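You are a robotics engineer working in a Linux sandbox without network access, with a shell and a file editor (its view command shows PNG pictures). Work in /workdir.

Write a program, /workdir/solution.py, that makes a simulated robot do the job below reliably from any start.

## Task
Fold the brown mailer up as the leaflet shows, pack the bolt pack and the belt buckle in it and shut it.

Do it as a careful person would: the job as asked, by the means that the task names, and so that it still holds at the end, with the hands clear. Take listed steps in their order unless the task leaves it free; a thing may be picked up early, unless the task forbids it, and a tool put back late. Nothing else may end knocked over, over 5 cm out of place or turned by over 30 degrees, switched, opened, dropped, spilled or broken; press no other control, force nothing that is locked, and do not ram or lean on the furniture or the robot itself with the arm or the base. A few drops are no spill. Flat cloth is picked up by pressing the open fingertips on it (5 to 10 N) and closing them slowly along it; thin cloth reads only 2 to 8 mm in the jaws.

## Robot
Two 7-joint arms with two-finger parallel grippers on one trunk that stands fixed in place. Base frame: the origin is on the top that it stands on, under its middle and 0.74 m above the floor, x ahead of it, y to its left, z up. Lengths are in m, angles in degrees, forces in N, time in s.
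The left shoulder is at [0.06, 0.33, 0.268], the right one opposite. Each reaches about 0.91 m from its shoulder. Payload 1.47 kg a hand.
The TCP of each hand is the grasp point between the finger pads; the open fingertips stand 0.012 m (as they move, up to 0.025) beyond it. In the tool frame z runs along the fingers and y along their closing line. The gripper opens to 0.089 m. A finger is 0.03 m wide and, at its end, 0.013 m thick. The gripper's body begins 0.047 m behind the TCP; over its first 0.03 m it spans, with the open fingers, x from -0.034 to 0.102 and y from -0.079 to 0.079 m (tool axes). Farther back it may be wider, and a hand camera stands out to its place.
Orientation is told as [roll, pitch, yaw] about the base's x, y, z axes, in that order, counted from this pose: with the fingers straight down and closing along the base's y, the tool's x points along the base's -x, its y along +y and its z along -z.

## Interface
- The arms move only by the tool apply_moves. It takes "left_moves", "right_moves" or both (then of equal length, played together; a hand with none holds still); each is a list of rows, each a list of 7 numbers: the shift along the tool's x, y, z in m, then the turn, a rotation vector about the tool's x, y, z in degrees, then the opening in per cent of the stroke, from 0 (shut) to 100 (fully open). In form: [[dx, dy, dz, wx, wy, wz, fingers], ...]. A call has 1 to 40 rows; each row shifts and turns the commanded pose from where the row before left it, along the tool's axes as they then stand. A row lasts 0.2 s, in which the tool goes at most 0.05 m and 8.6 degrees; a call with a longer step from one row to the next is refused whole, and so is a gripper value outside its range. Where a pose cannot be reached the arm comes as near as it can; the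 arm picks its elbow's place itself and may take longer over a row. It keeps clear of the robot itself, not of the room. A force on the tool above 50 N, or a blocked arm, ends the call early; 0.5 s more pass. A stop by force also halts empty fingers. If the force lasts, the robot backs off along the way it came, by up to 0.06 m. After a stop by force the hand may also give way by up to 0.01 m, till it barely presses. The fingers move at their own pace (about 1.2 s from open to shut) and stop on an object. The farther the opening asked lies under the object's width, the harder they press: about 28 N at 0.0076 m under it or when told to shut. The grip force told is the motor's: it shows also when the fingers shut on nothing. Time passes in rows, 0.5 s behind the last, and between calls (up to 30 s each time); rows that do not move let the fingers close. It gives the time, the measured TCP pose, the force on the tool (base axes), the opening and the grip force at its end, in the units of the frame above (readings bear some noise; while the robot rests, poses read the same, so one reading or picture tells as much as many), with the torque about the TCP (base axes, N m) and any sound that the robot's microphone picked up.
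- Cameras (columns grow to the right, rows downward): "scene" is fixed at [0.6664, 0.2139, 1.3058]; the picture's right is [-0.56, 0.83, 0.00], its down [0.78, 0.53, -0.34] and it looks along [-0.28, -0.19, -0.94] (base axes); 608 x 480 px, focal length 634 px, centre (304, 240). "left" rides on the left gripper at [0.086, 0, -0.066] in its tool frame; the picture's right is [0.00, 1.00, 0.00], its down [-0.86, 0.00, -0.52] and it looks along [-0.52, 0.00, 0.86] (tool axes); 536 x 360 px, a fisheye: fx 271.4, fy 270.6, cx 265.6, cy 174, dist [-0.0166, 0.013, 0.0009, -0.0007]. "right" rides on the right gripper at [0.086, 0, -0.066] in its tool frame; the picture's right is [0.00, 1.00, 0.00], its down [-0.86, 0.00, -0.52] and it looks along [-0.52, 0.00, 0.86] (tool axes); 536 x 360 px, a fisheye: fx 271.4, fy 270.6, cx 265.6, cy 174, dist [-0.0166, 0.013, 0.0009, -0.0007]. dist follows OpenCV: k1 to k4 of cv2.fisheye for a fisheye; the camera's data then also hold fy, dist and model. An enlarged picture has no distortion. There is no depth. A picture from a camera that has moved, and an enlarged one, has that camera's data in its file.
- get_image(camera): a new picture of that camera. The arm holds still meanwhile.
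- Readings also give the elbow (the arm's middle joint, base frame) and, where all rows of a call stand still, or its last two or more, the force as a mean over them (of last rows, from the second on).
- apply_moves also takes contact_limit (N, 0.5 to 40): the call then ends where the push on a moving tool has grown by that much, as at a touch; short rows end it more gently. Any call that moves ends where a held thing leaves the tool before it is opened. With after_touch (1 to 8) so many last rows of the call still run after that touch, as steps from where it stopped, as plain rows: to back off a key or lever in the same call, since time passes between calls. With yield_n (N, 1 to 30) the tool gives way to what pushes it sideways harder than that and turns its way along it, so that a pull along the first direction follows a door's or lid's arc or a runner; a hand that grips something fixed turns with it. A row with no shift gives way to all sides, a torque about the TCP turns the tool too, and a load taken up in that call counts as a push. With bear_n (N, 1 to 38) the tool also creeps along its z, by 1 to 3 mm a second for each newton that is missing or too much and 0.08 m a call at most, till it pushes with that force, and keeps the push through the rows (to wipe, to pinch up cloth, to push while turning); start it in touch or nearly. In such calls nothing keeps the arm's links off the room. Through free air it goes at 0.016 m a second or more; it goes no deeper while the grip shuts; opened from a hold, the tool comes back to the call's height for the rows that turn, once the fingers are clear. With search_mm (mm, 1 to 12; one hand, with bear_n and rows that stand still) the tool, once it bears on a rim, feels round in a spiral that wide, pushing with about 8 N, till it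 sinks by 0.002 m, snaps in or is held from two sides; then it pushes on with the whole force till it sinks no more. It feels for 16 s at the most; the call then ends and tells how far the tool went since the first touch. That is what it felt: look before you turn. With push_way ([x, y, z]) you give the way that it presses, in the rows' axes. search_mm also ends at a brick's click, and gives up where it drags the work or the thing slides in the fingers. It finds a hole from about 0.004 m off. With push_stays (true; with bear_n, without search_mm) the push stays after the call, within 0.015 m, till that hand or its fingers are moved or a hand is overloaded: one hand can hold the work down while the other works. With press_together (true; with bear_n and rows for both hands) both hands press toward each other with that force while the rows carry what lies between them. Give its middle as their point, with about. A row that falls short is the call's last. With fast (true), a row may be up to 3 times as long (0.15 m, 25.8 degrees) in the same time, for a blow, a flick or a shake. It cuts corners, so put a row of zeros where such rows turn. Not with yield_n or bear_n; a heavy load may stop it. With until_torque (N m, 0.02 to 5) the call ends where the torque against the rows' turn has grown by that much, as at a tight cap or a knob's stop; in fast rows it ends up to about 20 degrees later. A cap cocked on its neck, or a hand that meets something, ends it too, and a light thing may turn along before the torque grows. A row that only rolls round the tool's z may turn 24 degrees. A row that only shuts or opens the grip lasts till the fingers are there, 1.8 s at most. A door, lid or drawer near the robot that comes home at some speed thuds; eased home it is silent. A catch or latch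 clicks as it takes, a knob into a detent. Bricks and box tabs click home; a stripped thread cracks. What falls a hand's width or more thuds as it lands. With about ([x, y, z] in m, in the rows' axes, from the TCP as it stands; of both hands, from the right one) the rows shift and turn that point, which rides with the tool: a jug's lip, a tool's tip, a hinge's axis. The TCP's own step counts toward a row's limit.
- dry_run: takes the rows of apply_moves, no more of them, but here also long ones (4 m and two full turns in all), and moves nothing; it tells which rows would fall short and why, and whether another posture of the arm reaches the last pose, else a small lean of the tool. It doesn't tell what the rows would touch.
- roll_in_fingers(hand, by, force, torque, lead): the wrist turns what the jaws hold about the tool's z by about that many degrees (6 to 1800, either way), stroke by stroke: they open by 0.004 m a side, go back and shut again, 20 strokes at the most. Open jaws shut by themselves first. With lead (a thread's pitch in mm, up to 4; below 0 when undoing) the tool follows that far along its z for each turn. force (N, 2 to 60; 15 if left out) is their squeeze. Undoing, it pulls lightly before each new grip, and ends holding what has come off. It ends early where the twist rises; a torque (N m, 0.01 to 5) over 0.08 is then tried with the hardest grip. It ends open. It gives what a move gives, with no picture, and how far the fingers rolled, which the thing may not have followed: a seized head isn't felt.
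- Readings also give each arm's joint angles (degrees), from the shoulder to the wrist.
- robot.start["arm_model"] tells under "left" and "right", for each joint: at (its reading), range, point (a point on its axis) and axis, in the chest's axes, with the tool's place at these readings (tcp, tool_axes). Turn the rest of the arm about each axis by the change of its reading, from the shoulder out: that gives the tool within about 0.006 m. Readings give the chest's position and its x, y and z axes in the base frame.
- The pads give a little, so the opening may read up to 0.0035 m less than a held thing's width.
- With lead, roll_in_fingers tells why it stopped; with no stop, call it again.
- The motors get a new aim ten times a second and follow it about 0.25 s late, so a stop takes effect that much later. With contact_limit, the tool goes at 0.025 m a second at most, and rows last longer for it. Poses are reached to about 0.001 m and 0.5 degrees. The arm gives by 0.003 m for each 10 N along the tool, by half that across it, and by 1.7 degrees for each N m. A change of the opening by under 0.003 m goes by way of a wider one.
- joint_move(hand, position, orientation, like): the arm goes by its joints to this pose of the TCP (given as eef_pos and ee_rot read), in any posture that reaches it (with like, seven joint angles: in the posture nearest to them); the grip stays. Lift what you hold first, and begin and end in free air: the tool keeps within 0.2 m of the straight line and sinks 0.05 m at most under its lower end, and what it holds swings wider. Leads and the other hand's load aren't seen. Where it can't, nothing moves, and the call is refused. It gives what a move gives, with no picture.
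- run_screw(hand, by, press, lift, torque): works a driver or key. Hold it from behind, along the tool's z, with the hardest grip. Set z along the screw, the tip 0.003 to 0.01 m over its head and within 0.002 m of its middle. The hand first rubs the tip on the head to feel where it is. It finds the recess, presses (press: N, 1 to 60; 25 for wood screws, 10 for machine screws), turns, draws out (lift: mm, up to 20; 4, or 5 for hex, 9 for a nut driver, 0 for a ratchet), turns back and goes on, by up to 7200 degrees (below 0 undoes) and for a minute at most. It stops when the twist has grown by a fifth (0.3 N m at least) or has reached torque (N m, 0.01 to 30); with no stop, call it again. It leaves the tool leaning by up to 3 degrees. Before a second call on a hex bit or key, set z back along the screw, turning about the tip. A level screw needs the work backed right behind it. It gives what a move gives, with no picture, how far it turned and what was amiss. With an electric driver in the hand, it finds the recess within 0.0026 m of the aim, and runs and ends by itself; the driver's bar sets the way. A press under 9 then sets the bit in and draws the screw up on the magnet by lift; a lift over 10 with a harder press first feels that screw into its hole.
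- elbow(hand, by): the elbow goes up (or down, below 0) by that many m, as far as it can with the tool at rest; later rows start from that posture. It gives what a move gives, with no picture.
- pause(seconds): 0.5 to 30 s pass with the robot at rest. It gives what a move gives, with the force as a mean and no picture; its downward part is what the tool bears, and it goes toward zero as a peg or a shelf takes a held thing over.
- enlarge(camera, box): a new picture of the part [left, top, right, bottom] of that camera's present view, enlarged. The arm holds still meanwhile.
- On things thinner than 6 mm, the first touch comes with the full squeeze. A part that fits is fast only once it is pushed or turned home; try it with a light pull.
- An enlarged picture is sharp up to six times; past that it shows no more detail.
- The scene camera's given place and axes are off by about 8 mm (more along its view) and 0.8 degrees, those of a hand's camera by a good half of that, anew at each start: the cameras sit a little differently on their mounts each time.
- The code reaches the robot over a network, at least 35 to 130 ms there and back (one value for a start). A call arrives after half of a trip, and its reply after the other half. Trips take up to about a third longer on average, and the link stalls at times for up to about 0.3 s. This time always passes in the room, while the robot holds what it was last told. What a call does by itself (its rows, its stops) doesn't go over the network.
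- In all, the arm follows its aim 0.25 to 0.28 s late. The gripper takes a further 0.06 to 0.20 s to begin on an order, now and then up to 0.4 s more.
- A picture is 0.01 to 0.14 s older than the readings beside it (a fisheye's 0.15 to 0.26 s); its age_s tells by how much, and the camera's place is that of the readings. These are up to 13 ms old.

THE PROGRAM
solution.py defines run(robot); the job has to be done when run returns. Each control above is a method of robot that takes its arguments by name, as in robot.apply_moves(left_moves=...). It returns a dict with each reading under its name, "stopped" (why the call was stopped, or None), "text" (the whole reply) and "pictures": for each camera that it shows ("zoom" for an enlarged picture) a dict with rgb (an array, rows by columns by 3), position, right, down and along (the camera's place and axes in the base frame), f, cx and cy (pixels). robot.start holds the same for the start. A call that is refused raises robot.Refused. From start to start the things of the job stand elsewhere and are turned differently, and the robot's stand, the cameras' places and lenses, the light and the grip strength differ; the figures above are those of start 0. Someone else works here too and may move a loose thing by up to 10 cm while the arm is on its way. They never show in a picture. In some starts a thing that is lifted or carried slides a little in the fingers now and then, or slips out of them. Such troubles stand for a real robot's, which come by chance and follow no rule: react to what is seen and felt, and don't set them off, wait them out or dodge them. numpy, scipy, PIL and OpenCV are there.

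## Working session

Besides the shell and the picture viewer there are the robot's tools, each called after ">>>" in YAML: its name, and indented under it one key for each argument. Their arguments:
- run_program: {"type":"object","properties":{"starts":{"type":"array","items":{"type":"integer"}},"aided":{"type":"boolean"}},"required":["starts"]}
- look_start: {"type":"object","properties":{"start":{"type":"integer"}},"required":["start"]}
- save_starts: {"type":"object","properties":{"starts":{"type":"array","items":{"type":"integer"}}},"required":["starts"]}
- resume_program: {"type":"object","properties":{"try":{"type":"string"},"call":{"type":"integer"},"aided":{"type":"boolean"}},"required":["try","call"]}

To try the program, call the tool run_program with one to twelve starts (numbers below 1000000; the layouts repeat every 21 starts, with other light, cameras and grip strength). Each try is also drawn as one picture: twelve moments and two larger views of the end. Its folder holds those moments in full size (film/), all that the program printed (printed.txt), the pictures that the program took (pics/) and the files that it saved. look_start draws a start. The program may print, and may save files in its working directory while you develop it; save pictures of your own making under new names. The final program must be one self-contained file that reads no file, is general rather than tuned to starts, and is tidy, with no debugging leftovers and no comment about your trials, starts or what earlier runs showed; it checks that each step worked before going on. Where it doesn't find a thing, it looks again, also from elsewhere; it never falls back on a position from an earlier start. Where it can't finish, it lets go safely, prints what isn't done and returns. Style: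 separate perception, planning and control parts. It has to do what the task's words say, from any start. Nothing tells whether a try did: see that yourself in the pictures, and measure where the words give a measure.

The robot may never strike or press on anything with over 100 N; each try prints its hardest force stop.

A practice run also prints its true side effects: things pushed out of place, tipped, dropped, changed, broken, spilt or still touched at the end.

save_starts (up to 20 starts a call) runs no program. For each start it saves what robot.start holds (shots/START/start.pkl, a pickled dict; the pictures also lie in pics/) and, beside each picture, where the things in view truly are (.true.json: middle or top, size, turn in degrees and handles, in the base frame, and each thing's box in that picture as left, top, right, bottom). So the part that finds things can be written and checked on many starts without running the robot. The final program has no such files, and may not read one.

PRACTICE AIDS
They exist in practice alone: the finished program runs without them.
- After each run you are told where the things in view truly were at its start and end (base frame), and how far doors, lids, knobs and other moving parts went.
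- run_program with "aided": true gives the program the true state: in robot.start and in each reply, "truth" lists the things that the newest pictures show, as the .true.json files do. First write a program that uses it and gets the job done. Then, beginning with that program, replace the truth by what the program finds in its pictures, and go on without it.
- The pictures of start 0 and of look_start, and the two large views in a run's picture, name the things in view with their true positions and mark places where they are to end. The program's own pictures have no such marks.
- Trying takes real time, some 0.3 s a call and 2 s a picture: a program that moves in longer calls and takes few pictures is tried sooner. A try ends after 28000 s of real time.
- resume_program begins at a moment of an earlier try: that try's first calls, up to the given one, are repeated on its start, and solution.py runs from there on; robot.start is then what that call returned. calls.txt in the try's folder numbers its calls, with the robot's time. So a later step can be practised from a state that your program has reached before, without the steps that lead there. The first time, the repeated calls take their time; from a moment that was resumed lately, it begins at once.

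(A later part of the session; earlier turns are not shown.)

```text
truly, parts that move: brown mailer right inner wall turns from 90 (shut) to 0 (open) degrees: 0 at the start, 0 to 109.6 on the way, 92.9 at the end; brown mailer right front ear turns from 90 (shut) to 0 (open) degrees: -0 at the start, -0 to 150.7 on the way, 89.5 at the end; brown mailer right wall top turns from 90 (shut) to 0 (open) degrees: 0 at the start, 0 to 95.9 on the way, 86.5 at the end; brown mailer right outer wall turns from 90 (shut) to 0 (open) degrees: -0 at the start, -0 to 90.5 on the way, 89.5 at the end; brown mailer left front ear turns from 90 (shut) to 0 (open) degrees: -0 at the start, -0 to 152.5 on the way, 89.5 at the end; brown mailer front wall turns from 90 (shut) to 0 (open) degrees: 0 at the start, -0.1 to 129.7 on the way, 87.1 at the end; brown mailer right back ear turns from 90 (shut) to 0 (open) degrees: 0 at the start, -25.7 to 149.3 on the way, 89.5 at the end; brown mailer left outer wall turns from 90 (shut) to 0 (open) degrees: -0 at the start, -0 to 90.4 on the way, 89.5 at the end
The mailer is folded, packed and shut.

start 184: the program ran to its end; ended at 1000 s after 460 calls; force stops 0; side effects: none; picture: runs/084_start184/film.png
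truly, at the start (base frame, m): brown mailer middle [0.212, 0.074, 0.002], turned 106.0 degrees; bolt pack middle [0.29, -0.337, 0.009], turned 127.0 degrees; brown mailer inside top [0.208, 0.073, 0.003], turned 106.0 degrees; belt buckle middle [0.251, 0.412, 0.011], turned -76.0 degrees; brown mailer left front ear middle [0.327, -0.013, 0.002], turned to -0.0 degrees (shut 90.0, open 0.0); brown mailer left inner wall middle [0.265, -0.113, 0.002], turned to 0.0 degrees (shut 90.0, open 0.0); brown mailer left wall top middle [0.256, -0.08, 0.002], turned to 0.0 degrees (shut 90.0, open 0.0); brown mailer front wall middle [0.296, 0.098, 0.002], turned to 0.0 degrees (shut 90.0, open 0.0); brown mailer left outer wall middle [0.246, -0.046, 0.002], turned to -0.0 degrees (shut 90.0, open 0.0); brown mailer left back ear middle [0.16, -0.06, 0.002], turned to 0.0 degrees (shut 90.0, open 0.0); brown mailer right front ear middle [0.263, 0.208, 0.002], turned to -0.0 degrees (shut 90.0, open 0.0); brown mailer back wall middle [0.127, 0.05, 0.002], turned to -0.0 degrees (shut 90.0, open 0.0); brown mailer right outer wall middle [0.177, 0.194, 0.002], turned to -0.0 degrees (shut 90.0, open 0.0)
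truly, at the end (base frame, m): brown mailer middle [0.281, -0.068, 0.002], turned -65.0 degrees; bolt pack middle [0.303, -0.088, 0.012], turned -156.0 degrees; brown mailer inside top [0.285, -0.066, 0.003], turned -65.0 degrees; belt buckle middle [0.271, -0.04, 0.014], turned -152.0 degrees; brown mailer right wall top middle [0.319, -0.15, 0.064], turned to 91.5 degrees (shut 90.0, open 0.0); brown mailer right outer wall middle [0.321, -0.153, 0.033], turned to 89.5 degrees (shut 90.0, open 0.0); brown mailer right lid wing middle [0.318, -0.138, 0.042], turned to 97.2 degrees (shut 90.0, open 0.0); brown mailer right inner wall middle [0.318, -0.146, 0.033], turned to 87.9 degrees (shut 90.0, open 0.0); brown mailer lid middle [0.285, -0.066, 0.065], turned to 92.3 degrees (shut 90.0, open 0.0); brown mailer back wall middle [0.333, -0.043, 0.033], turned to 87.4 degrees (shut 90.0, open 0.0); memory key middle [0.28, -0.469, 0.014], turned 82.0 degrees; brown mailer tuck flap middle [0.234, -0.09, 0.037], turned to 86.6 degrees (shut 90.0, open 0.0); brown mailer front wall middle [0.228, -0.093, 0.033], turned to 86.8 degrees (shut 90.0, open 0.0); brown mailer left back ear middle [0.272, 0.027, 0.033], turned to 89.5 degrees (shut 90.0, open 0.0); brown mailer left wall top middle [0.243, 0.014, 0.064], turned to 91.6 degrees (shut 90.0, open 0.0); memory key middle [0.28, -0.527, 0.014], turned 86.0 degrees
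truly, parts that move: brown mailer left front ear turns from 90 (shut) to 0 (open) degrees: -0 at the start, -0 to 150.9 on the way, 89.5 at the end; brown mailer left inner wall turns from 90 (shut) to 0 (open) degrees: 0 at the start, 0 to 109.5 on the way, 87.7 at the end; brown mailer left wall top turns from 90 (shut) to 0 (open) degrees: 0 at the start, 0 to 98.7 on the way, 91.6 at the end; brown mailer front wall turns from 90 (shut) to 0 (open) degrees: 0 at the start, -0.1 to 129.6 on the way, 86.8 at the end; brown mailer left outer wall turns from 90 (shut) to 0 (open) degrees: -0 at the start, -0.8 to 90.4 on the way, 89.5 at the end; brown mailer left back ear turns from 90 (shut) to 0 (open) degrees: 0 at the start, -14.3 to 147.3 on the way, 89.5 at the end; brown mailer right front ear turns from 90 (shut) to 0 (open) degrees: -0 at the start, -0 to 153.7 on the way, 89.5 at the end; brown mailer back wall turns from 90 (shut) to 0 (open) degrees: -0 at the start, -0.2 to 148.9 on the way, 87.4 at the end
The mailer is folded, packed and shut.

start 185: the program ran to its end; ended at 972 s after 432 calls; force stops 0; side effects: none; picture: runs/084_start185/film.png
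truly, at the start (base frame, m): brown mailer middle [0.21, 0.101, 0.002], turned 75.0 degrees; bolt pack middle [0.291, -0.259, 0.009], turned -9.0 degrees; brown mailer inside top [0.206, 0.102, 0.003], turned 75.0 degrees; belt buckle middle [0.19, 0.374, 0.011], turned -44.0 degrees; safety goggles middle [-0.04, 0.75, 0.328], turned 90.0 degrees; brown mailer left front ear middle [0.264, -0.032, 0.002], turned to -0.0 degrees (shut 90.0, open 0.0); brown mailer front wall middle [0.295, 0.078, 0.002], turned to 0.0 degrees (shut 90.0, open 0.0); brown mailer left outer wall middle [0.178, -0.02, 0.002], turned to -0.0 degrees (shut 90.0, open 0.0); brown mailer left wall top middle [0.169, -0.053, 0.002], turned to 0.0 degrees (shut 90.0, open 0.0); brown mailer right front ear middle [0.323, 0.19, 0.002], turned to -0.0 degrees (shut 90.0, open 0.0); brown mailer left inner wall middle [0.16, -0.086, 0.002], turned to 0.0 degrees (shut 90.0, open 0.0); brown mailer right outer wall middle [0.242, 0.222, 0.002], turned to -0.0 degrees (shut 90.0, open 0.0); brown mailer left back ear middle [0.097, 0.012, 0.002], turned to 0.0 degrees (shut 90.0, open 0.0); brown mailer back wall middle [0.125, 0.124, 0.002], turned to -0.0 degrees (shut 90.0, open 0.0)
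truly, at the end (base frame, m): belt buckle middle [0.273, -0.002, 0.014], turned -151.0 degrees; memory key middle [0.28, -0.419, 0.014], turned 82.0 degrees; memory key middle [0.28, -0.477, 0.014], turned 86.0 degrees; brown mailer right wall top middle [0.321, -0.112, 0.065], turned to 89.0 degrees (shut 90.0, open 0.0); memory key middle [0.28, -0.535, 0.014], turned 90.0 degrees; switch slider middle [0.205, -0.419, 0.017], turned 102.0 degrees; brown mailer right outer wall middle [0.323, -0.115, 0.033], turned to 89.5 degrees (shut 90.0, open 0.0); brown mailer right lid wing middle [0.319, -0.099, 0.042], turned to 99.7 degrees (shut 90.0, open 0.0); brown mailer left wall top middle [0.24, 0.049, 0.064], turned to 91.2 degrees (shut 90.0, open 0.0); switch slider middle [0.205, -0.477, 0.017], turned 96.0 degrees; brown mailer back wall middle [0.332, -0.005, 0.033], turned to 87.4 degrees (shut 90.0, open 0.0); brown mailer left outer wall middle [0.238, 0.052, 0.033], turned to 89.5 degrees (shut 90.0, open 0.0); brown mailer left inner wall middle [0.241, 0.046, 0.033], turned to 88.2 degrees (shut 90.0, open 0.0); switch slider middle [0.205, -0.535, 0.017], turned 90.0 degrees; brown mailer lid middle [0.284, -0.029, 0.065], turned to 92.5 degrees (shut 90.0, open 0.0); relay middle [0.135, -0.42, 0.008], turned 90.0 degrees
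truly, parts that move: brown mailer left front ear turns from 90 (shut) to 0 (open) degrees: -0 at the start, -0 to 153 on the way, 89.5 at the end; brown mailer front wall turns from 90 (shut) to 0 (open) degrees: 0 at the start, 0 to 129.6 on the way, 87.7 at the end; brown mailer left outer wall turns from 90 (shut) to 0 (open) degrees: -0 at the start, -0.8 to 90.5 on the way, 89.5 at the end; brown mailer left wall top turns from 90 (shut) to 0 (open) degrees: 0 at the start, 0 to 98.2 on the way, 91.2 at the end; brown mailer right front ear turns from 90 (shut) to 0 (open) degrees: -0 at the start, -0 to 151 on the way, 89.5 at the end; brown mailer left inner wall turns from 90 (shut) to 0 (open) degrees: 0 at the start, 0 to 108.8 on the way, 88.2 at the end; brown mailer right outer wall turns from 90 (shut) to 0 (open) degrees: -0 at the start, -0 to 90.5 on the way, 89.5 at the end; brown mailer left back ear turns from 90 (shut) to 0 (open) degrees: 0 at the start, -14 to 147.2 on the way, 89.5 at the end
The mailer is folded, packed and shut.

start 186: the program ran to its end; ended at 1111 s after 484 calls; force stops 0; side effects: none; picture: runs/084_start186/film.png
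truly, at the start (base frame, m): brown mailer middle [0.197, -0.047, 0.002], turned 54.0 degrees; bolt pack middle [0.228, -0.361, 0.009], turned 60.0 degrees; brown mailer inside top [0.194, -0.044, 0.003], turned 54.0 degrees; belt buckle middle [0.202, 0.353, 0.011], turned 109.0 degrees; brown mailer right inner wall middle [0.312, 0.11, 0.002], turned to 0.0 degrees (shut 90.0, open 0.0); brown mailer right wall top middle [0.292, 0.082, 0.002], turned to 0.0 degrees (shut 90.0, open 0.0); brown mailer right front ear middle [0.335, -0.005, 0.002], turned to -0.0 degrees (shut 90.0, open 0.0); brown mailer right outer wall middle [0.271, 0.054, 0.002], turned to -0.0 degrees (shut 90.0, open 0.0); brown mailer right back ear middle [0.196, 0.097, 0.002], turned to 0.0 degrees (shut 90.0, open 0.0); brown mailer front wall middle [0.268, -0.099, 0.002], turned to 0.0 degrees (shut 90.0, open 0.0); brown mailer left front ear middle [0.199, -0.191, 0.002], turned to -0.0 degrees (shut 90.0, open 0.0); memory key middle [0.28, -0.519, 0.014], turned 82.0 degrees; brown mailer right lid wing middle [0.119, 0.142, 0.002], turned to 0.0 degrees (shut 90.0, open 0.0); brown mailer back wall middle [0.126, 0.006, 0.002], turned to -0.0 degrees (shut 90.0, open 0.0); brown mailer left outer wall middle [0.123, -0.147, 0.002], turned to -0.0 degrees (shut 90.0, open 0.0); brown mailer left wall top middle [0.102, -0.175, 0.002], turned to 0.0 degrees (shut 90.0, open 0.0)
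truly, at the end (base frame, m): brown mailer middle [0.28, -0.069, 0.002], turned -63.0 degrees; bolt pack middle [0.301, -0.091, 0.012], turned -155.0 degrees; brown mailer inside top [0.284, -0.068, 0.003], turned -63.0 degrees; belt buckle middle [0.271, -0.042, 0.014], turned -153.0 degrees; brown mailer right wall top middle [0.321, -0.15, 0.064], turned to 91.5 degrees (shut 90.0, open 0.0); brown mailer right outer wall middle [0.322, -0.153, 0.033], turned to 89.5 degrees (shut 90.0, open 0.0); brown mailer right lid wing middle [0.321, -0.138, 0.041], turned to 96.8 degrees (shut 90.0, open 0.0); brown mailer right inner wall middle [0.319, -0.147, 0.033], turned to 87.9 degrees (shut 90.0, open 0.0); brown mailer lid middle [0.286, -0.067, 0.065], turned to 94.0 degrees (shut 90.0, open 0.0); brown mailer back wall middle [0.333, -0.043, 0.033], turned to 85.8 degrees (shut 90.0, open 0.0); brown mailer tuck flap middle [0.234, -0.092, 0.037], turned to 84.9 degrees (shut 90.0, open 0.0); brown mailer front wall middle [0.228, -0.095, 0.033], turned to 87.6 degrees (shut 90.0, open 0.0); brown mailer left back ear middle [0.27, 0.026, 0.033], turned to 89.5 degrees (shut 90.0, open 0.0); memory key middle [0.28, -0.519, 0.014], turned 82.0 degrees; brown mailer left wall top middle [0.239, 0.011, 0.064], turned to 91.9 degrees (shut 90.0, open 0.0); brown mailer left lid wing middle [0.249, 0.004, 0.041], turned to 95.3 degrees (shut 90.0, open 0.0)
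truly, parts that move: brown mailer right inner wall turns from 90 (shut) to 0 (open) degrees: 0 at the start, 0 to 109.4 on the way, 87.9 at the end; brown mailer right wall top turns from 90 (shut) to 0 (open) degrees: 0 at the start, 0 to 98.5 on the way, 91.5 at the end; brown mailer right front ear turns from 90 (shut) to 0 (open) degrees: -0 at the start, -0 to 152.8 on the way, 89.5 at the end; brown mailer right outer wall turns from 90 (shut) to 0 (open) degrees: -0 at the start, -0 to 90.4 on the way, 89.5 at the end; brown mailer right back ear turns from 90 (shut) to 0 (open) degrees: 0 at the start, -31.8 to 148.9 on the way, 89.5 at the end; brown mailer front wall turns from 90 (shut) to 0 (open) degrees: 0 at the start, -0.1 to 129.8 on the way, 87.6 at the end; brown mailer left front ear turns from 90 (shut) to 0 (open) degrees: -0 at the start, -0 to 152.2 on the way, 89.5 at the end; brown mailer right lid wing turns from 90 (shut) to 0 (open) degrees: 0 at the start, -1.8 to 162.1 on the way, 96.8 at the end
The mailer is folded, packed and shut.

start 187: the program ran to its end; ended at 1144 s after 520 calls; force stops 0; side effects: none; picture: runs/084_start187/film.png
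truly, at the start (base frame, m): brown mailer middle [0.207, 0.083, 0.002], turned 70.0 degrees; bolt pack middle [0.199, -0.289, 0.009], turned 152.0 degrees; brown mailer inside top [0.203, 0.084, 0.003], turned 70.0 degrees; belt buckle middle [0.265, 0.358, 0.011], turned 9.0 degrees; brown mailer right inner wall middle [0.275, 0.265, 0.002], turned to 0.0 degrees (shut 90.0, open 0.0); brown mailer front wall middle [0.289, 0.052, 0.002], turned to 0.0 degrees (shut 90.0, open 0.0); brown mailer left front ear middle [0.248, -0.055, 0.002], turned to -0.0 degrees (shut 90.0, open 0.0); brown mailer right wall top middle [0.263, 0.233, 0.002], turned to 0.0 degrees (shut 90.0, open 0.0); brown mailer right front ear middle [0.328, 0.16, 0.002], turned to -0.0 degrees (shut 90.0, open 0.0); brown mailer right outer wall middle [0.251, 0.2, 0.002], turned to -0.0 degrees (shut 90.0, open 0.0); brown mailer left outer wall middle [0.163, -0.034, 0.002], turned to -0.0 degrees (shut 90.0, open 0.0); brown mailer left wall top middle [0.151, -0.067, 0.002], turned to 0.0 degrees (shut 90.0, open 0.0); brown mailer right back ear middle [0.166, 0.221, 0.002], turned to 0.0 degrees (shut 90.0, open 0.0); brown mailer left inner wall middle [0.139, -0.099, 0.002], turned to 0.0 degrees (shut 90.0, open 0.0); brown mailer back wall middle [0.124, 0.114, 0.002], turned to -0.0 degrees (shut 90.0, open 0.0); brown mailer left back ear middle [0.086, 0.006, 0.002], turned to 0.0 degrees (shut 90.0, open 0.0)
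truly, at the end (base frame, m): brown mailer middle [0.275, -0.071, 0.002], turned -61.0 degrees; bolt pack middle [0.295, -0.091, 0.012], turned -155.0 degrees; brown mailer inside top [0.279, -0.069, 0.003], turned -61.0 degrees; belt buckle middle [0.267, -0.041, 0.014], turned -150.0 degrees; memory key middle [0.28, -0.419, 0.014], turned 82.0 degrees; brown mailer right wall top middle [0.319, -0.15, 0.065], turned to 89.4 degrees (shut 90.0, open 0.0); memory key middle [0.28, -0.477, 0.014], turned 86.0 degrees; brown mailer right outer wall middle [0.32, -0.153, 0.033], turned to 89.5 degrees (shut 90.0, open 0.0); brown mailer right back ear middle [0.349, -0.133, 0.034], turned to 89.5 degrees (shut 90.0, open 0.0); brown mailer right lid wing middle [0.319, -0.137, 0.042], turned to 96.3 degrees (shut 90.0, open 0.0); brown mailer right inner wall middle [0.317, -0.146, 0.034], turned to 89.9 degrees (shut 90.0, open 0.0); memory key middle [0.28, -0.535, 0.014], turned 90.0 degrees; switch slider middle [0.205, -0.419, 0.017], turned 102.0 degrees; switch slider middle [0.205, -0.477, 0.017], turned 96.0 degrees; brown mailer left back ear middle [0.262, 0.025, 0.034], turned to 89.5 degrees (shut 90.0, open 0.0); brown mailer lid middle [0.281, -0.067, 0.065], turned to 94.1 degrees (shut 90.0, open 0.0)
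truly, parts that move: brown mailer right inner wall turns from 90 (shut) to 0 (open) degrees: 0 at the start, 0 to 110 on the way, 89.9 at the end; brown mailer front wall turns from 90 (shut) to 0 (open) degrees: 0 at the start, 0 to 130.1 on the way, 87.1 at the end; brown mailer left front ear turns from 90 (shut) to 0 (open) degrees: -0 at the start, -0 to 150.8 on the way, 89.5 at the end; brown mailer right wall top turns from 90 (shut) to 0 (open) degrees: 0 at the start, 0 to 96.5 on the way, 89.4 at the end; brown mailer right front ear turns from 90 (shut) to 0 (open) degrees: -0 at the start, -0 to 152.2 on the way, 89.5 at the end; brown mailer right outer wall turns from 90 (shut) to 0 (open) degrees: -0 at the start, -0 to 90.5 on the way, 89.5 at the end; brown mailer left outer wall turns from 90 (shut) to 0 (open) degrees: -0 at the start, -0.1 to 90.4 on the way, 89.5 at the end; brown mailer left wall top turns from 90 (shut) to 0 (open) degrees: 0 at the start, 0 to 98.6 on the way, 90.9 at the end
Trouble in packing the belt buckle: the right hand has not got the belt buckle
The mailer is folded, packed and shut.

start 188: the program ran to its end; ended at 1070 s after 471 calls; force stops 0; side effects: none; picture: runs/084_start188/film.png
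truly, at the start (base frame, m): brown mailer middle [0.261, 0.064, 0.002], turned 103.0 degrees; bolt pack middle [0.115, -0.174, 0.009], turned -70.0 degrees; brown mailer inside top [0.257, 0.063, 0.003], turned 103.0 degrees; belt buckle middle [0.188, 0.417, 0.011], turned -18.0 degrees; safety goggles middle [-0.04, 0.75, 0.328], turned 90.0 degrees; brown mailer left front ear middle [0.372, -0.029, 0.002], turned to -0.0 degrees (shut 90.0, open 0.0); brown mailer front wall middle [0.347, 0.084, 0.002], turned to 0.0 degrees (shut 90.0, open 0.0); brown mailer left outer wall middle [0.289, -0.058, 0.002], turned to -0.0 degrees (shut 90.0, open 0.0); brown mailer left wall top middle [0.297, -0.092, 0.002], turned to 0.0 degrees (shut 90.0, open 0.0); brown mailer left inner wall middle [0.305, -0.125, 0.002], turned to 0.0 degrees (shut 90.0, open 0.0); brown mailer right front ear middle [0.32, 0.196, 0.002], turned to -0.0 degrees (shut 90.0, open 0.0); brown mailer left back ear middle [0.203, -0.067, 0.002], turned to 0.0 degrees (shut 90.0, open 0.0); brown mailer right outer wall middle [0.233, 0.186, 0.002], turned to -0.0 degrees (shut 90.0, open 0.0); brown mailer back wall middle [0.175, 0.044, 0.002], turned to -0.0 degrees (shut 90.0, open 0.0); brown mailer right wall top middle [0.226, 0.22, 0.002], turned to 0.0 degrees (shut 90.0, open 0.0); brown mailer right inner wall middle [0.218, 0.253, 0.002], turned to 0.0 degrees (shut 90.0, open 0.0)
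truly, at the end (base frame, m): brown mailer middle [0.284, -0.07, 0.002], turned -63.0 degrees; bolt pack middle [0.305, -0.089, 0.012], turned -155.0 degrees; brown mailer inside top [0.288, -0.068, 0.003], turned -63.0 degrees; belt buckle middle [0.275, -0.041, 0.014], turned -151.0 degrees; memory key middle [0.28, -0.419, 0.014], turned 82.0 degrees; brown mailer right wall top middle [0.325, -0.15, 0.064], turned to 91.0 degrees (shut 90.0, open 0.0); memory key middle [0.28, -0.477, 0.014], turned 86.0 degrees; brown mailer right outer wall middle [0.327, -0.153, 0.033], turned to 89.6 degrees (shut 90.0, open 0.0); brown mailer right inner wall middle [0.324, -0.147, 0.033], turned to 88.3 degrees (shut 90.0, open 0.0); brown mailer right lid wing middle [0.319, -0.139, 0.042], turned to 102.7 degrees (shut 90.0, open 0.0); memory key middle [0.28, -0.535, 0.014], turned 90.0 degrees; switch slider middle [0.205, -0.419, 0.017], turned 102.0 degrees; switch slider middle [0.205, -0.477, 0.017], turned 96.0 degrees; brown mailer left back ear middle [0.271, 0.024, 0.031], turned to 89.5 degrees (shut 90.0, open 0.0); brown mailer lid middle [0.285, -0.07, 0.065], turned to 88.5 degrees (shut 90.0, open 0.0); brown mailer left wall top middle [0.243, 0.01, 0.064], turned to 91.4 degrees (shut 90.0, open 0.0)
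truly, parts that move: brown mailer left front ear turns from 90 (shut) to 0 (open) degrees: -0 at the start, -0 to 152.4 on the way, 89.5 at the end; brown mailer front wall turns from 90 (shut) to 0 (open) degrees: 0 at the start, 0 to 129.2 on the way, 87.5 at the end; brown mailer left outer wall turns from 90 (shut) to 0 (open) degrees: -0 at the start, -0.3 to 90.5 on the way, 89.6 at the end; brown mailer left wall top turns from 90 (shut) to 0 (open) degrees: 0 at the start, 0 to 98.5 on the way, 91.4 at the end; brown mailer left inner wall turns from 90 (shut) to 0 (open) degrees: 0 at the start, 0 to 109.7 on the way, 87.9 at the end; brown mailer right front ear turns from 90 (shut) to 0 (open) degrees: -0 at the start, -0 to 152.8 on the way, 89.5 at the end; brown mailer left back ear turns from 90 (shut) to 0 (open) degrees: 0 at the start, -9 to 148.1 on the way, 89.5 at the end; brown mailer right outer wall turns from 90 (shut) to 0 (open) degrees: -0 at the start, -0 to 90.5 on the way, 89.6 at the end
Trouble in packing the belt buckle: the left hand has not got the belt buckle
The mailer is folded, packed and shut.

start 189: the program ran to its end; ended at 965 s after 430 calls; force stops 0; side effects: none; picture: runs/084_start189/film.png
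truly, at the start (base frame, m): brown mailer middle [0.248, 0.014, 0.002], turned 83.0 degrees; bolt pack middle [0.282, -0.283, 0.009], turned -139.0 degrees; brown mailer inside top [0.244, 0.014, 0.003], turned 83.0 degrees; belt buckle middle [0.248, 0.325, 0.011], turned 23.0 degrees; brown mailer right front ear middle [0.347, 0.118, 0.002], turned to -0.0 degrees (shut 90.0, open 0.0); brown mailer right inner wall middle [0.27, 0.207, 0.002], turned to 0.0 degrees (shut 90.0, open 0.0); brown mailer right wall top middle [0.266, 0.172, 0.002], turned to 0.0 degrees (shut 90.0, open 0.0); brown mailer right outer wall middle [0.262, 0.138, 0.002], turned to -0.0 degrees (shut 90.0, open 0.0); brown mailer front wall middle [0.335, 0.003, 0.002], turned to 0.0 degrees (shut 90.0, open 0.0); brown mailer left front ear middle [0.32, -0.111, 0.002], turned to -0.0 degrees (shut 90.0, open 0.0); brown mailer left wall top middle [0.229, -0.145, 0.002], turned to 0.0 degrees (shut 90.0, open 0.0); brown mailer left outer wall middle [0.233, -0.11, 0.002], turned to -0.0 degrees (shut 90.0, open 0.0); brown mailer left inner wall middle [0.225, -0.179, 0.002], turned to 0.0 degrees (shut 90.0, open 0.0); brown mailer right back ear middle [0.175, 0.138, 0.002], turned to 0.0 degrees (shut 90.0, open 0.0); brown mailer left back ear middle [0.148, -0.09, 0.002], turned to 0.0 degrees (shut 90.0, open 0.0); brown mailer back wall middle [0.16, 0.024, 0.002], turned to -0.0 degrees (shut 90.0, open 0.0)
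truly, at the end (base frame, m): brown mailer middle [0.278, -0.051, 0.002], turned -62.0 degrees; bolt pack middle [0.299, -0.073, 0.012], turned -154.0 degrees; brown mailer inside top [0.282, -0.05, 0.003], turned -62.0 degrees; belt buckle middle [0.269, -0.021, 0.014], turned -151.0 degrees; brown mailer right wall top middle [0.32, -0.131, 0.065], turned to 89.2 degrees (shut 90.0, open 0.0); brown mailer right outer wall middle [0.322, -0.134, 0.033], turned to 89.5 degrees (shut 90.0, open 0.0); brown mailer right lid wing middle [0.318, -0.121, 0.042], turned to 95.3 degrees (shut 90.0, open 0.0); brown mailer lid middle [0.282, -0.05, 0.065], turned to 91.4 degrees (shut 90.0, open 0.0); memory key middle [0.28, -0.469, 0.014], turned 82.0 degrees; brown mailer back wall middle [0.329, -0.025, 0.033], turned to 87.9 degrees (shut 90.0, open 0.0); brown mailer tuck flap middle [0.232, -0.076, 0.038], turned to 87.6 degrees (shut 90.0, open 0.0); brown mailer left back ear middle [0.265, 0.043, 0.033], turned to 89.5 degrees (shut 90.0, open 0.0); brown mailer front wall middle [0.227, -0.079, 0.033], turned to 87.0 degrees (shut 90.0, open 0.0); brown mailer left wall top middle [0.236, 0.028, 0.064], turned to 91.1 degrees (shut 90.0, open 0.0); memory key middle [0.28, -0.527, 0.014], turned 86.0 degrees; brown mailer left lid wing middle [0.243, 0.022, 0.042], turned to 90.5 degrees (shut 90.0, open 0.0)
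truly, parts that move: brown mailer right front ear turns from 90 (shut) to 0 (open) degrees: -0 at the start, -0 to 153.3 on the way, 89.5 at the end; brown mailer right inner wall turns from 90 (shut) to 0 (open) degrees: 0 at the start, 0 to 109.7 on the way, 90.1 at the end; brown mailer right wall top turns from 90 (shut) to 0 (open) degrees: 0 at the start, 0 to 98.6 on the way, 89.2 at the end; brown mailer right outer wall turns from 90 (shut) to 0 (open) degrees: -0 at the start, -0 to 90.5 on the way, 89.5 at the end; brown mailer front wall turns from 90 (shut) to 0 (open) degrees: 0 at the start, 0 to 129.5 on the way, 87 at the end; brown mailer left front ear turns from 90 (shut) to 0 (open) degrees: -0 at the start, -0 to 151.9 on the way, 89.5 at the end; brown mailer left wall top turns from 90 (shut) to 0 (open) degrees: 0 at the start, 0 to 98.2 on the way, 91.1 at the end; brown mailer left outer wall turns from 90 (shut) to 0 (open) degrees: -0 at the start, -1.4 to 90.4 on the way, 89.5 at the end
The mailer is folded, packed and shut.

start 190: the program ran to its end; ended at 609 s after 276 calls; force stops 0; side effects: none; picture: runs/084_start190/film.png
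truly, at the start (base frame, m): brown mailer middle [0.176, -0.11, 0.002], turned 68.0 degrees; bolt pack middle [0.2, -0.4, 0.009], turned -128.0 degrees; brown mailer inside top [0.172, -0.108, 0.003], turned 68.0 degrees; belt buckle middle [0.044, 0.187, 0.011], turned 123.0 degrees; push rivet middle [0.01, -0.677, 0.017], turned -90.0 degrees; heater key middle [0.085, -0.685, 0.014], turned 78.0 degrees; push rivet middle [0.01, -0.633, 0.017], turned -90.0 degrees; switch slider middle [0.155, -0.685, 0.017], turned 90.0 degrees; fan key middle [0.085, -0.627, 0.014], turned 74.0 degrees; rivet block middle [0.01, -0.655, 0.009], turned 90.0 degrees; switch slider middle [0.155, -0.627, 0.017], turned 96.0 degrees; memory key middle [0.23, -0.685, 0.014], turned 90.0 degrees; relay middle [0.085, -0.57, 0.008], turned 90.0 degrees; circuit board middle [0.0, -0.9, 0.021], turned 90.0 degrees; switch slider middle [0.155, -0.569, 0.017], turned 102.0 degrees; memory key middle [0.23, -0.627, 0.014], turned 86.0 degrees
truly, at the end (base frame, m): brown mailer middle [0.272, -0.062, 0.002], turned -62.0 degrees; bolt pack middle [0.2, -0.4, 0.009], turned -128.0 degrees; brown mailer inside top [0.275, -0.061, 0.003], turned -62.0 degrees; belt buckle middle [0.044, 0.187, 0.011], turned 123.0 degrees; brown mailer right inner wall middle [0.321, -0.154, 0.069], turned to 70.5 degrees (shut 90.0, open 0.0); brown mailer right wall top middle [0.335, -0.179, 0.054], turned to 36.8 degrees (shut 90.0, open 0.0); brown mailer right lid wing middle [0.387, -0.12, 0.118], turned to -0.5 degrees (shut 90.0, open 0.0); brown mailer right front ear middle [0.274, -0.164, 0.039], turned to 89.5 degrees (shut 90.0, open 0.0); brown mailer right back ear middle [0.347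, -0.126, 0.035], turned to 85.6 degrees (shut 90.0, open 0.0); brown mailer right outer wall middle [0.325, -0.162, 0.026], turned to 51.5 degrees (shut 90.0, open 0.0); brown mailer lid middle [0.337, -0.027, 0.118], turned to -0.0 degrees (shut 90.0, open 0.0); brown mailer front wall middle [0.211, -0.095, 0.03], turned to 65.8 degrees (shut 90.0, open 0.0); brown mailer back wall middle [0.326, -0.033, 0.033], turned to 81.3 degrees (shut 90.0, open 0.0); brown mailer tuck flap middle [0.349, -0.021, 0.2], turned to -0.0 degrees (shut 90.0, open 0.0); brown mailer left lid wing middle [0.288, 0.065, 0.118], turned to 0.2 degrees (shut 90.0, open 0.0); brown mailer left front ear middle [0.157, 0.006, 0.029], turned to 0.0 degrees (shut 90.0, open 0.0)
truly, parts that move: brown mailer right front ear turns from 90 (shut) to 0 (open) degrees: -0 at the start, -0 to 151.5 on the way, 89.5 at the end; brown mailer front wall turns from 90 (shut) to 0 (open) degrees: 0 at the start, 0 to 130.6 on the way, 65.8 at the end; brown mailer right wall top turns from 90 (shut) to 0 (open) degrees: 0 at the start, 0 to 75.4 on the way, 36.8 at the end; brown mailer right outer wall turns from 90 (shut) to 0 (open) degrees: -0 at the start, -0 to 90.8 on the way, 51.5 at the end; brown mailer right inner wall turns from 90 (shut) to 0 (open) degrees: 0 at the start, 0 to 118.6 on the way, 70.5 at the end; brown mailer right back ear turns from 90 (shut) to 0 (open) degrees: 0 at the start, -20.2 to 147.5 on the way, 85.6 at the end; brown mailer left front ear turns from 90 (shut) to 0 (open) degrees: -0 at the start, -0 to -0 on the way, 0 at the end; brown mailer left outer wall turns from 90 (shut) to 0 (open) degrees: -0 at the start, -0.5 to 1.7 on the way, 0.5 at the end
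Trouble in locking the first side wall: the tabs of the side wall have not clicked
Trouble in locking the first side wall: the tabs of the side wall have not clicked
Trouble in locking the first side wall: the tabs of the side wall have not clicked
Trouble in locking the first side wall: the tabs of the side wall have not clicked
Trouble in locking the first side wall: the tabs of the side wall have not clicked
Not done: locking the first side wall, laying the lid back, turning the mailer round, folding the second ears, locking the second side wall, folding the tuck flap, folding the first wing, turning the mailer back, packing the bolt pack, packing the belt buckle, folding the second wing, shutting the lid.

start 191: the program ran to its end; ended at 1055 s after 464 calls; force stops 0; side effects: none; picture: runs/084_start191/film.png
truly, at the start (base frame, m): brown mailer middle [0.24, -0.045, 0.002], turned 83.0 degrees; bolt pack middle [0.247, -0.382, 0.009], turned 75.0 degrees; brown mailer inside top [0.236, -0.045, 0.003], turned 83.0 degrees; belt buckle middle [0.2, 0.281, 0.011], turned 80.0 degrees; brown mailer left front ear middle [0.311, -0.17, 0.002], turned to -0.0 degrees (shut 90.0, open 0.0); brown mailer left inner wall middle [0.215, -0.238, 0.002], turned to 0.0 degrees (shut 90.0, open 0.0); brown mailer right front ear middle [0.34, 0.058, 0.002], turned to -0.0 degrees (shut 90.0, open 0.0); brown mailer left wall top middle [0.219, -0.204, 0.002], turned to 0.0 degrees (shut 90.0, open 0.0); brown mailer left outer wall middle [0.224, -0.169, 0.002], turned to -0.0 degrees (shut 90.0, open 0.0); brown mailer right wall top middle [0.26, 0.114, 0.002], turned to 0.0 degrees (shut 90.0, open 0.0); brown mailer right inner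 wall middle [0.264, 0.148, 0.002], turned to 0.0 degrees (shut 90.0, open 0.0); brown mailer right outer wall middle [0.255, 0.079, 0.002], turned to -0.0 degrees (shut 90.0, open 0.0); brown mailer front wall middle [0.327, -0.056, 0.002], turned to 0.0 degrees (shut 90.0, open 0.0); memory key middle [0.28, -0.519, 0.014], turned 82.0 degrees; brown mailer right back ear middle [0.168, 0.08, 0.002], turned to 0.0 degrees (shut 90.0, open 0.0); switch slider middle [0.205, -0.519, 0.017], turned 102.0 degrees
truly, at the end (base frame, m): brown mailer middle [0.279, -0.068, 0.002], turned -63.0 degrees; bolt pack middle [0.303, -0.087, 0.012], turned -154.0 degrees; brown mailer inside top [0.282, -0.066, 0.003], turned -63.0 degrees; belt buckle middle [0.269, -0.038, 0.014], turned -151.0 degrees; brown mailer right wall top middle [0.32, -0.148, 0.064], turned to 91.7 degrees (shut 90.0, open 0.0); brown mailer right outer wall middle [0.322, -0.151, 0.033], turned to 89.5 degrees (shut 90.0, open 0.0); brown mailer right lid wing middle [0.321, -0.136, 0.042], turned to 95.0 degrees (shut 90.0, open 0.0); brown mailer right inner wall middle [0.319, -0.145, 0.033], turned to 87.6 degrees (shut 90.0, open 0.0); brown mailer lid middle [0.285, -0.065, 0.065], turned to 93.6 degrees (shut 90.0, open 0.0); brown mailer back wall middle [0.331, -0.041, 0.033], turned to 85.6 degrees (shut 90.0, open 0.0); brown mailer tuck flap middle [0.234, -0.091, 0.038], turned to 85.0 degrees (shut 90.0, open 0.0); brown mailer front wall middle [0.227, -0.095, 0.033], turned to 86.8 degrees (shut 90.0, open 0.0); brown mailer left back ear middle [0.268, 0.028, 0.033], turned to 89.5 degrees (shut 90.0, open 0.0); memory key middle [0.28, -0.519, 0.014], turned 82.0 degrees;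 brown mailer left wall top middle [0.238, 0.012, 0.064], turned to 91.1 degrees (shut 90.0, open 0.0); brown mailer left lid wing middle [0.248, 0.005, 0.042], turned to 98.7 degrees (shut 90.0, open 0.0)
truly, parts that move: brown mailer left front ear turns from 90 (shut) to 0 (open) degrees: -0 at the start, -0 to 151.7 on the way, 89.5 at the end; brown mailer left inner wall turns from 90 (shut) to 0 (open) degrees: 0 at the start, 0 to 109.3 on the way, 88.2 at the end; brown mailer right front ear turns from 90 (shut) to 0 (open) degrees: -0 at the start, -0 to 153.2 on the way, 89.5 at the end; brown mailer left wall top turns from 90 (shut) to 0 (open) degrees: 0 at the start, 0 to 98.7 on the way, 91.1 at the end; brown mailer left outer wall turns from 90 (shut) to 0 (open) degrees: -0 at the start, -0.4 to 90.4 on the way, 89.5 at the end; brown mailer right wall top turns from 90 (shut) to 0 (open) degrees: 0 at the start, 0 to 99.3 on the way, 91.7 at the end; brown mailer right inner wall turns from 90 (shut) to 0 (open) degrees: 0 at the start, 0 to 110 on the way, 87.6 at the end; brown mailer right outer wall turns from 90 (shut) to 0 (open) degrees: -0 at the start, -0 to 90.4 on the way, 89.5 at the end
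The mailer is folded, packed and shut.

start 192: the program ran to its end; ended at 1220 s after 527 calls; force stops 0; side effects: none; picture: runs/084_start192/film.png
truly, at the start (base frame, m): brown mailer middle [0.167, -0.101, 0.002], turned 119.0 degrees; bolt pack middle [0.244, -0.44, 0.009], turned -138.0 degrees; brown mailer inside top [0.163, -0.103, 0.003], turned 119.0 degrees; belt buckle middle [0.114, 0.23, 0.011], turned 22.0 degrees; push rivet middle [0.01, -0.677, 0.017], turned -90.0 degrees; heater key middle [0.085, -0.685, 0.014], turned 78.0 degrees; push rivet middle [0.01, -0.633, 0.017], turned -90.0 degrees; switch slider middle [0.155, -0.685, 0.017], turned 90.0 degrees; fan key middle [0.085, -0.627, 0.014], turned 74.0 degrees; rivet block middle [0.01, -0.655, 0.009], turned 90.0 degrees; switch slider middle [0.155, -0.627, 0.017], turned 96.0 degrees; brown mailer left front ear middle [0.299, -0.16, 0.002], turned to -0.0 degrees (shut 90.0, open 0.0); memory key middle [0.23, -0.685, 0.014], turned 90.0 degrees; relay middle [0.085, -0.57, 0.008], turned 90.0 degrees; brown mailer front wall middle [0.244, -0.059, 0.002], turned to 0.0 degrees (shut 90.0, open 0.0); circuit board middle [0.0, -0.9, 0.021], turned 90.0 degrees
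truly, at the end (base frame, m): brown mailer middle [0.248, -0.069, 0.002], turned -63.0 degrees; bolt pack middle [0.268, -0.089, 0.012], turned -154.0 degrees; brown mailer inside top [0.251, -0.067, 0.003], turned -63.0 degrees; belt buckle middle [0.24, -0.04, 0.014], turned -151.0 degrees; brown mailer right wall top middle [0.288, -0.15, 0.065], turned to 88.8 degrees (shut 90.0, open 0.0); brown mailer right outer wall middle [0.29, -0.153, 0.033], turned to 89.5 degrees (shut 90.0, open 0.0); brown mailer right lid wing middle [0.288, -0.138, 0.042], turned to 96.6 degrees (shut 90.0, open 0.0); brown mailer right inner wall middle [0.286, -0.146, 0.034], turned to 90.6 degrees (shut 90.0, open 0.0); brown mailer lid middle [0.253, -0.067, 0.065], turned to 93.1 degrees (shut 90.0, open 0.0); brown mailer back wall middle [0.3, -0.043, 0.033], turned to 86.4 degrees (shut 90.0, open 0.0); brown mailer tuck flap middle [0.202, -0.092, 0.037], turned to 85.7 degrees (shut 90.0, open 0.0); brown mailer front wall middle [0.196, -0.095, 0.033], turned to 87.6 degrees (shut 90.0, open 0.0); brown mailer left back ear middle [0.237, 0.027, 0.033], turned to 89.5 degrees (shut 90.0, open 0.0); brown mailer left wall top middle [0.207, 0.012, 0.064], turned to 91.9 degrees (shut 90.0, open 0.0); brown mailer left lid wing middle [0.216, 0.005, 0.042], turned to 93.9 degrees (shut 90.0, open 0.0); brown mailer left outer wall middle [0.206, 0.015, 0.033], turned to 89.5 degrees (shut 90.0, open 0.0)
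truly, parts that move: brown mailer left front ear turns from 90 (shut) to 0 (open) degrees: -0 at the start, -0 to 153 on the way, 89.5 at the end; brown mailer front wall turns from 90 (shut) to 0 (open) degrees: 0 at the start, -0.1 to 129.7 on the way, 87.6 at the end; brown mailer left wall top turns from 90 (shut) to 0 (open) degrees: 0 at the start, 0 to 98.4 on the way, 91.9 at the end; brown mailer left outer wall turns from 90 (shut) to 0 (open) degrees: -0 at the start, -0.4 to 90.5 on the way, 89.5 at the end; brown mailer left inner wall turns from 90 (shut) to 0 (open) degrees: 0 at the start, 0 to 108.6 on the way, 87.4 at the end; brown mailer left back ear turns from 90 (shut) to 0 (open) degrees: 0 at the start, -1 to 148.2 on the way, 89.5 at the end; brown mailer back wall turns from 90 (shut) to 0 (open) degrees: -0 at the start, -0 to 143.1 on the way, 86.4 at the end; brown mailer left lid wing turns from 90 (shut) to 0 (open) degrees: 0 at the start, -3.7 to 159 on the way, 93.9 at the end
Trouble in packing the belt buckle: the right arm did not get through: stopped in row 8 (right hand): the held thing left the tool; the commanded pose is now the measured one
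The mailer is folded, packed and shut.
```

```bash
cd /workdir && ls runs/084_start190/pics | grep png | tr '\n' ' ' && python3 - <<'EOF'
from PIL import Image, ImageDraw
import glob
W,H=536,360
ps=sorted(glob.glob('runs/084_start190/pics/*_right.png'))[-12:]
im=Image.new('RGB',(W*4,H*3))
for i,p in enumerate(ps):
    a=Image.open(p).convert('RGB'); ImageDraw.Draw(a).text((30,8),p.split('/')[-1],fill='red'); im.paste(a,(i%4*W,i//4*H))
im.resize((1600,806)).save('/tmp/m190.png')
im=Image.new('RGB',(W*4,H*2))
for i,s in enumerate((181,183,185,188)):
    ps=sorted(glob.glob(f'runs/084_start{s}/pics/*_right.png'))
    for j,p in enumerate((ps[-3],ps[-1])):
        a=Image.open(p).convert('RGB'); ImageDraw.Draw(a).text((30,8),f'{s} '+p.split('/')[-1],fill='red'); im.paste(a,(i*W,j*H))
im.resize((1800,604)).save('/tmp/mend.png')
EOF
sed -n 160,200p src/d_strokes.py
```

```text
000_left.png 000_right.png 000_scene.png 006_right.png 012_right.png 017_right.png 022_right.png 031_left.png 035_left.png 040_left.png 045_left.png 050_right.png 055_left.png 059_left.png 064_right.png 075_right.png 086_right.png 098_right.png 112_right.png 125_right.png 143_right.png 152_right.png 165_right.png 186_right.png 199_right.png 224_right.png 247_right.png 269_right.png 292_right.png 
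def wall_grip(box, z, width):
    return astride(box, .09 - width / 2, z, 90, width)


def side_wall_stroke(box, bent):
    """Scoops the side flap up, rolls it over the ears, and squeezes and draws its tabs into the floor's slots.

    A flap that is bent already is taken from above. The fingertip slides only under a light load, or it would curl."""
    def scoop(angle, pitch, width=0., reach=.112):
        u, _, z = np.array([.0933, 0, CARD / 2]) + reach * bearing(0, angle) + .01 * bearing(0, angle - 90)
        return astride(box, u, z, pitch, width)

    def path(*points):
        return [astride(box, *p) for p in points]
    if bent:
        start = dict(approach=path((.14, .15, 50, .085), (.085, .078, 50, .085)),
                     lift=path((.036, .09, 50, .085), *np.linspace((.036, .09, 50, .085), (.077, .074, 60, .028), 12)))
    else:
        start = dict(approach=path((.26, .08, 42, 0), (.25, -.025, 42, 0), (.207, -.025, 42, 0)),
                     lift=[scoop(a, 42) for a in range(0, 61, 10)] + [scoop(75, 45, .034, .1), scoop(90, 55, .034, .082)]
                     + path((.092, .079, 62), (.083, .073, 65, .028)))
    return dict(**start, crease=path((.079, .066, 65, .022), (.081, .06, 65, .018)),
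                ease=path((.081, .069, 62, .022), (.077, .073, 56, .028)),
                roll=path((.072, .071, 55, .034), (.068, .067, 55, .04), (.065, .058, 58, .04), (.063, .046, 68, .038),
                          (.063, .032, 85), (.064, .022)),
                squeeze=(path((.072, .022, 90, .025), (.078, .024, 90, .019))
                         + [wall_grip(box, .029, .009), wall_grip(box, .033, .002)]),
                draw=[wall_grip(box, .018, .002)],
                release=[wall_grip(box, .022, .002), wall_grip(box, .022, .03), wall_grip(box, .085, .03)],
                press=path((.086, .085, 90, 0), (.086, .07, 90, 0), (.086, .055, 90, 0)),
                leave=path((.086, .1, 90, 0)))


def turn_stroke(box, frames):
    """Carries the mailer by its finished side wall."""
    def grip(frame, z=.04, width=0.):
        return frame.mirrored(box.side).hand((.09, -.01, z), UP, -V, width)
    return dict(approach=[grip(box, .12, .03), grip(box, width=.03)],
                carry=[grip(box)] + [grip(f, .044) for f in frames] + [grip(frames[-1])],
                leave=[grip(frames[-1], width=.03), grip(frames[-1], .13, .03)])
```

View /tmp/m190.png

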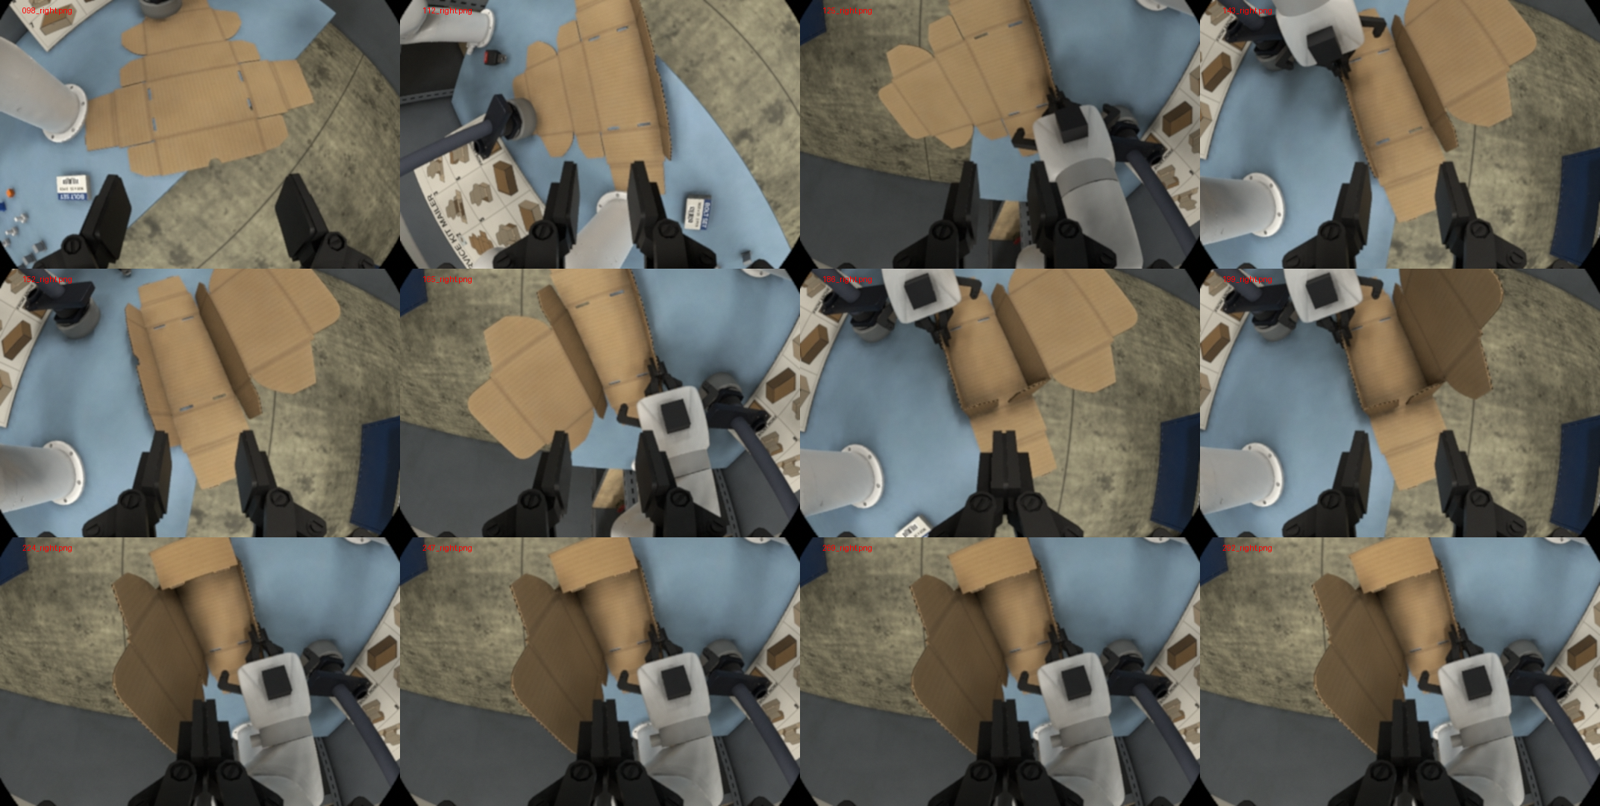

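View /tmp/mend.png

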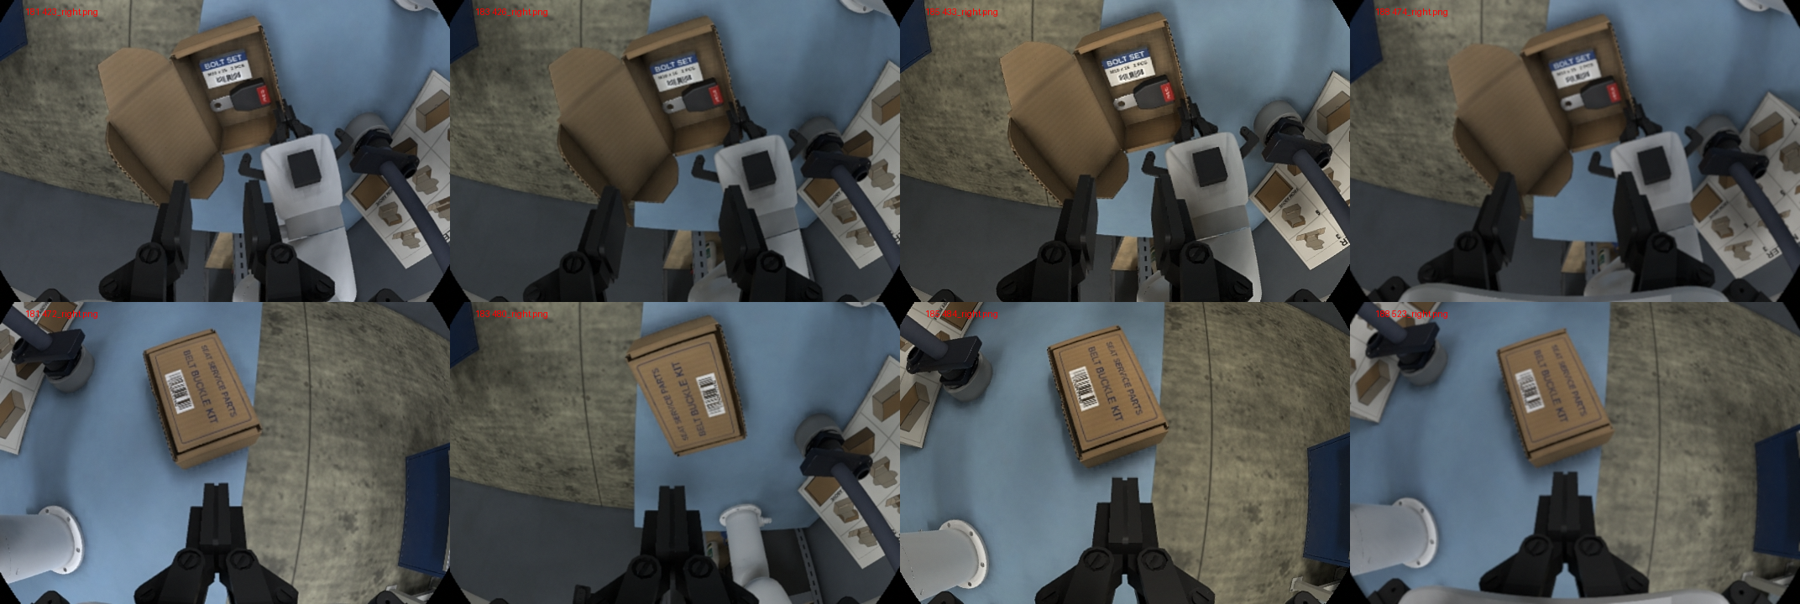

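```bash
cd /workdir && cmp solution.py runs/084_start192/solution.py && cmp solution.py dev/solution_v16.py && echo "same file as tried" && grep -nE '^(import|from) ' solution.py && grep -nE '^# =====' solution.py
```

```text
same file as tried
2:import re
3:from contextlib import suppress
4:from functools import partial
5:from itertools import islice, product
6:from operator import itemgetter
8:import cv2
9:import numpy as np
10:from scipy import ndimage
11:from scipy.spatial.distance import cdist
12:from scipy.spatial.transform import Rotation
26:# ====================================================================== geometry
129:# ====================================================================== the mailer
164:# ====================================================================== perception: pictures
235:# ====================================================================== perception: shapes
376:# ====================================================================== perception: finding and fitting
538:# ====================================================================== planning: the arms
814:# ====================================================================== planning: the strokes
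1174:# ====================================================================== control
1440:# ====================================================================== the job
```

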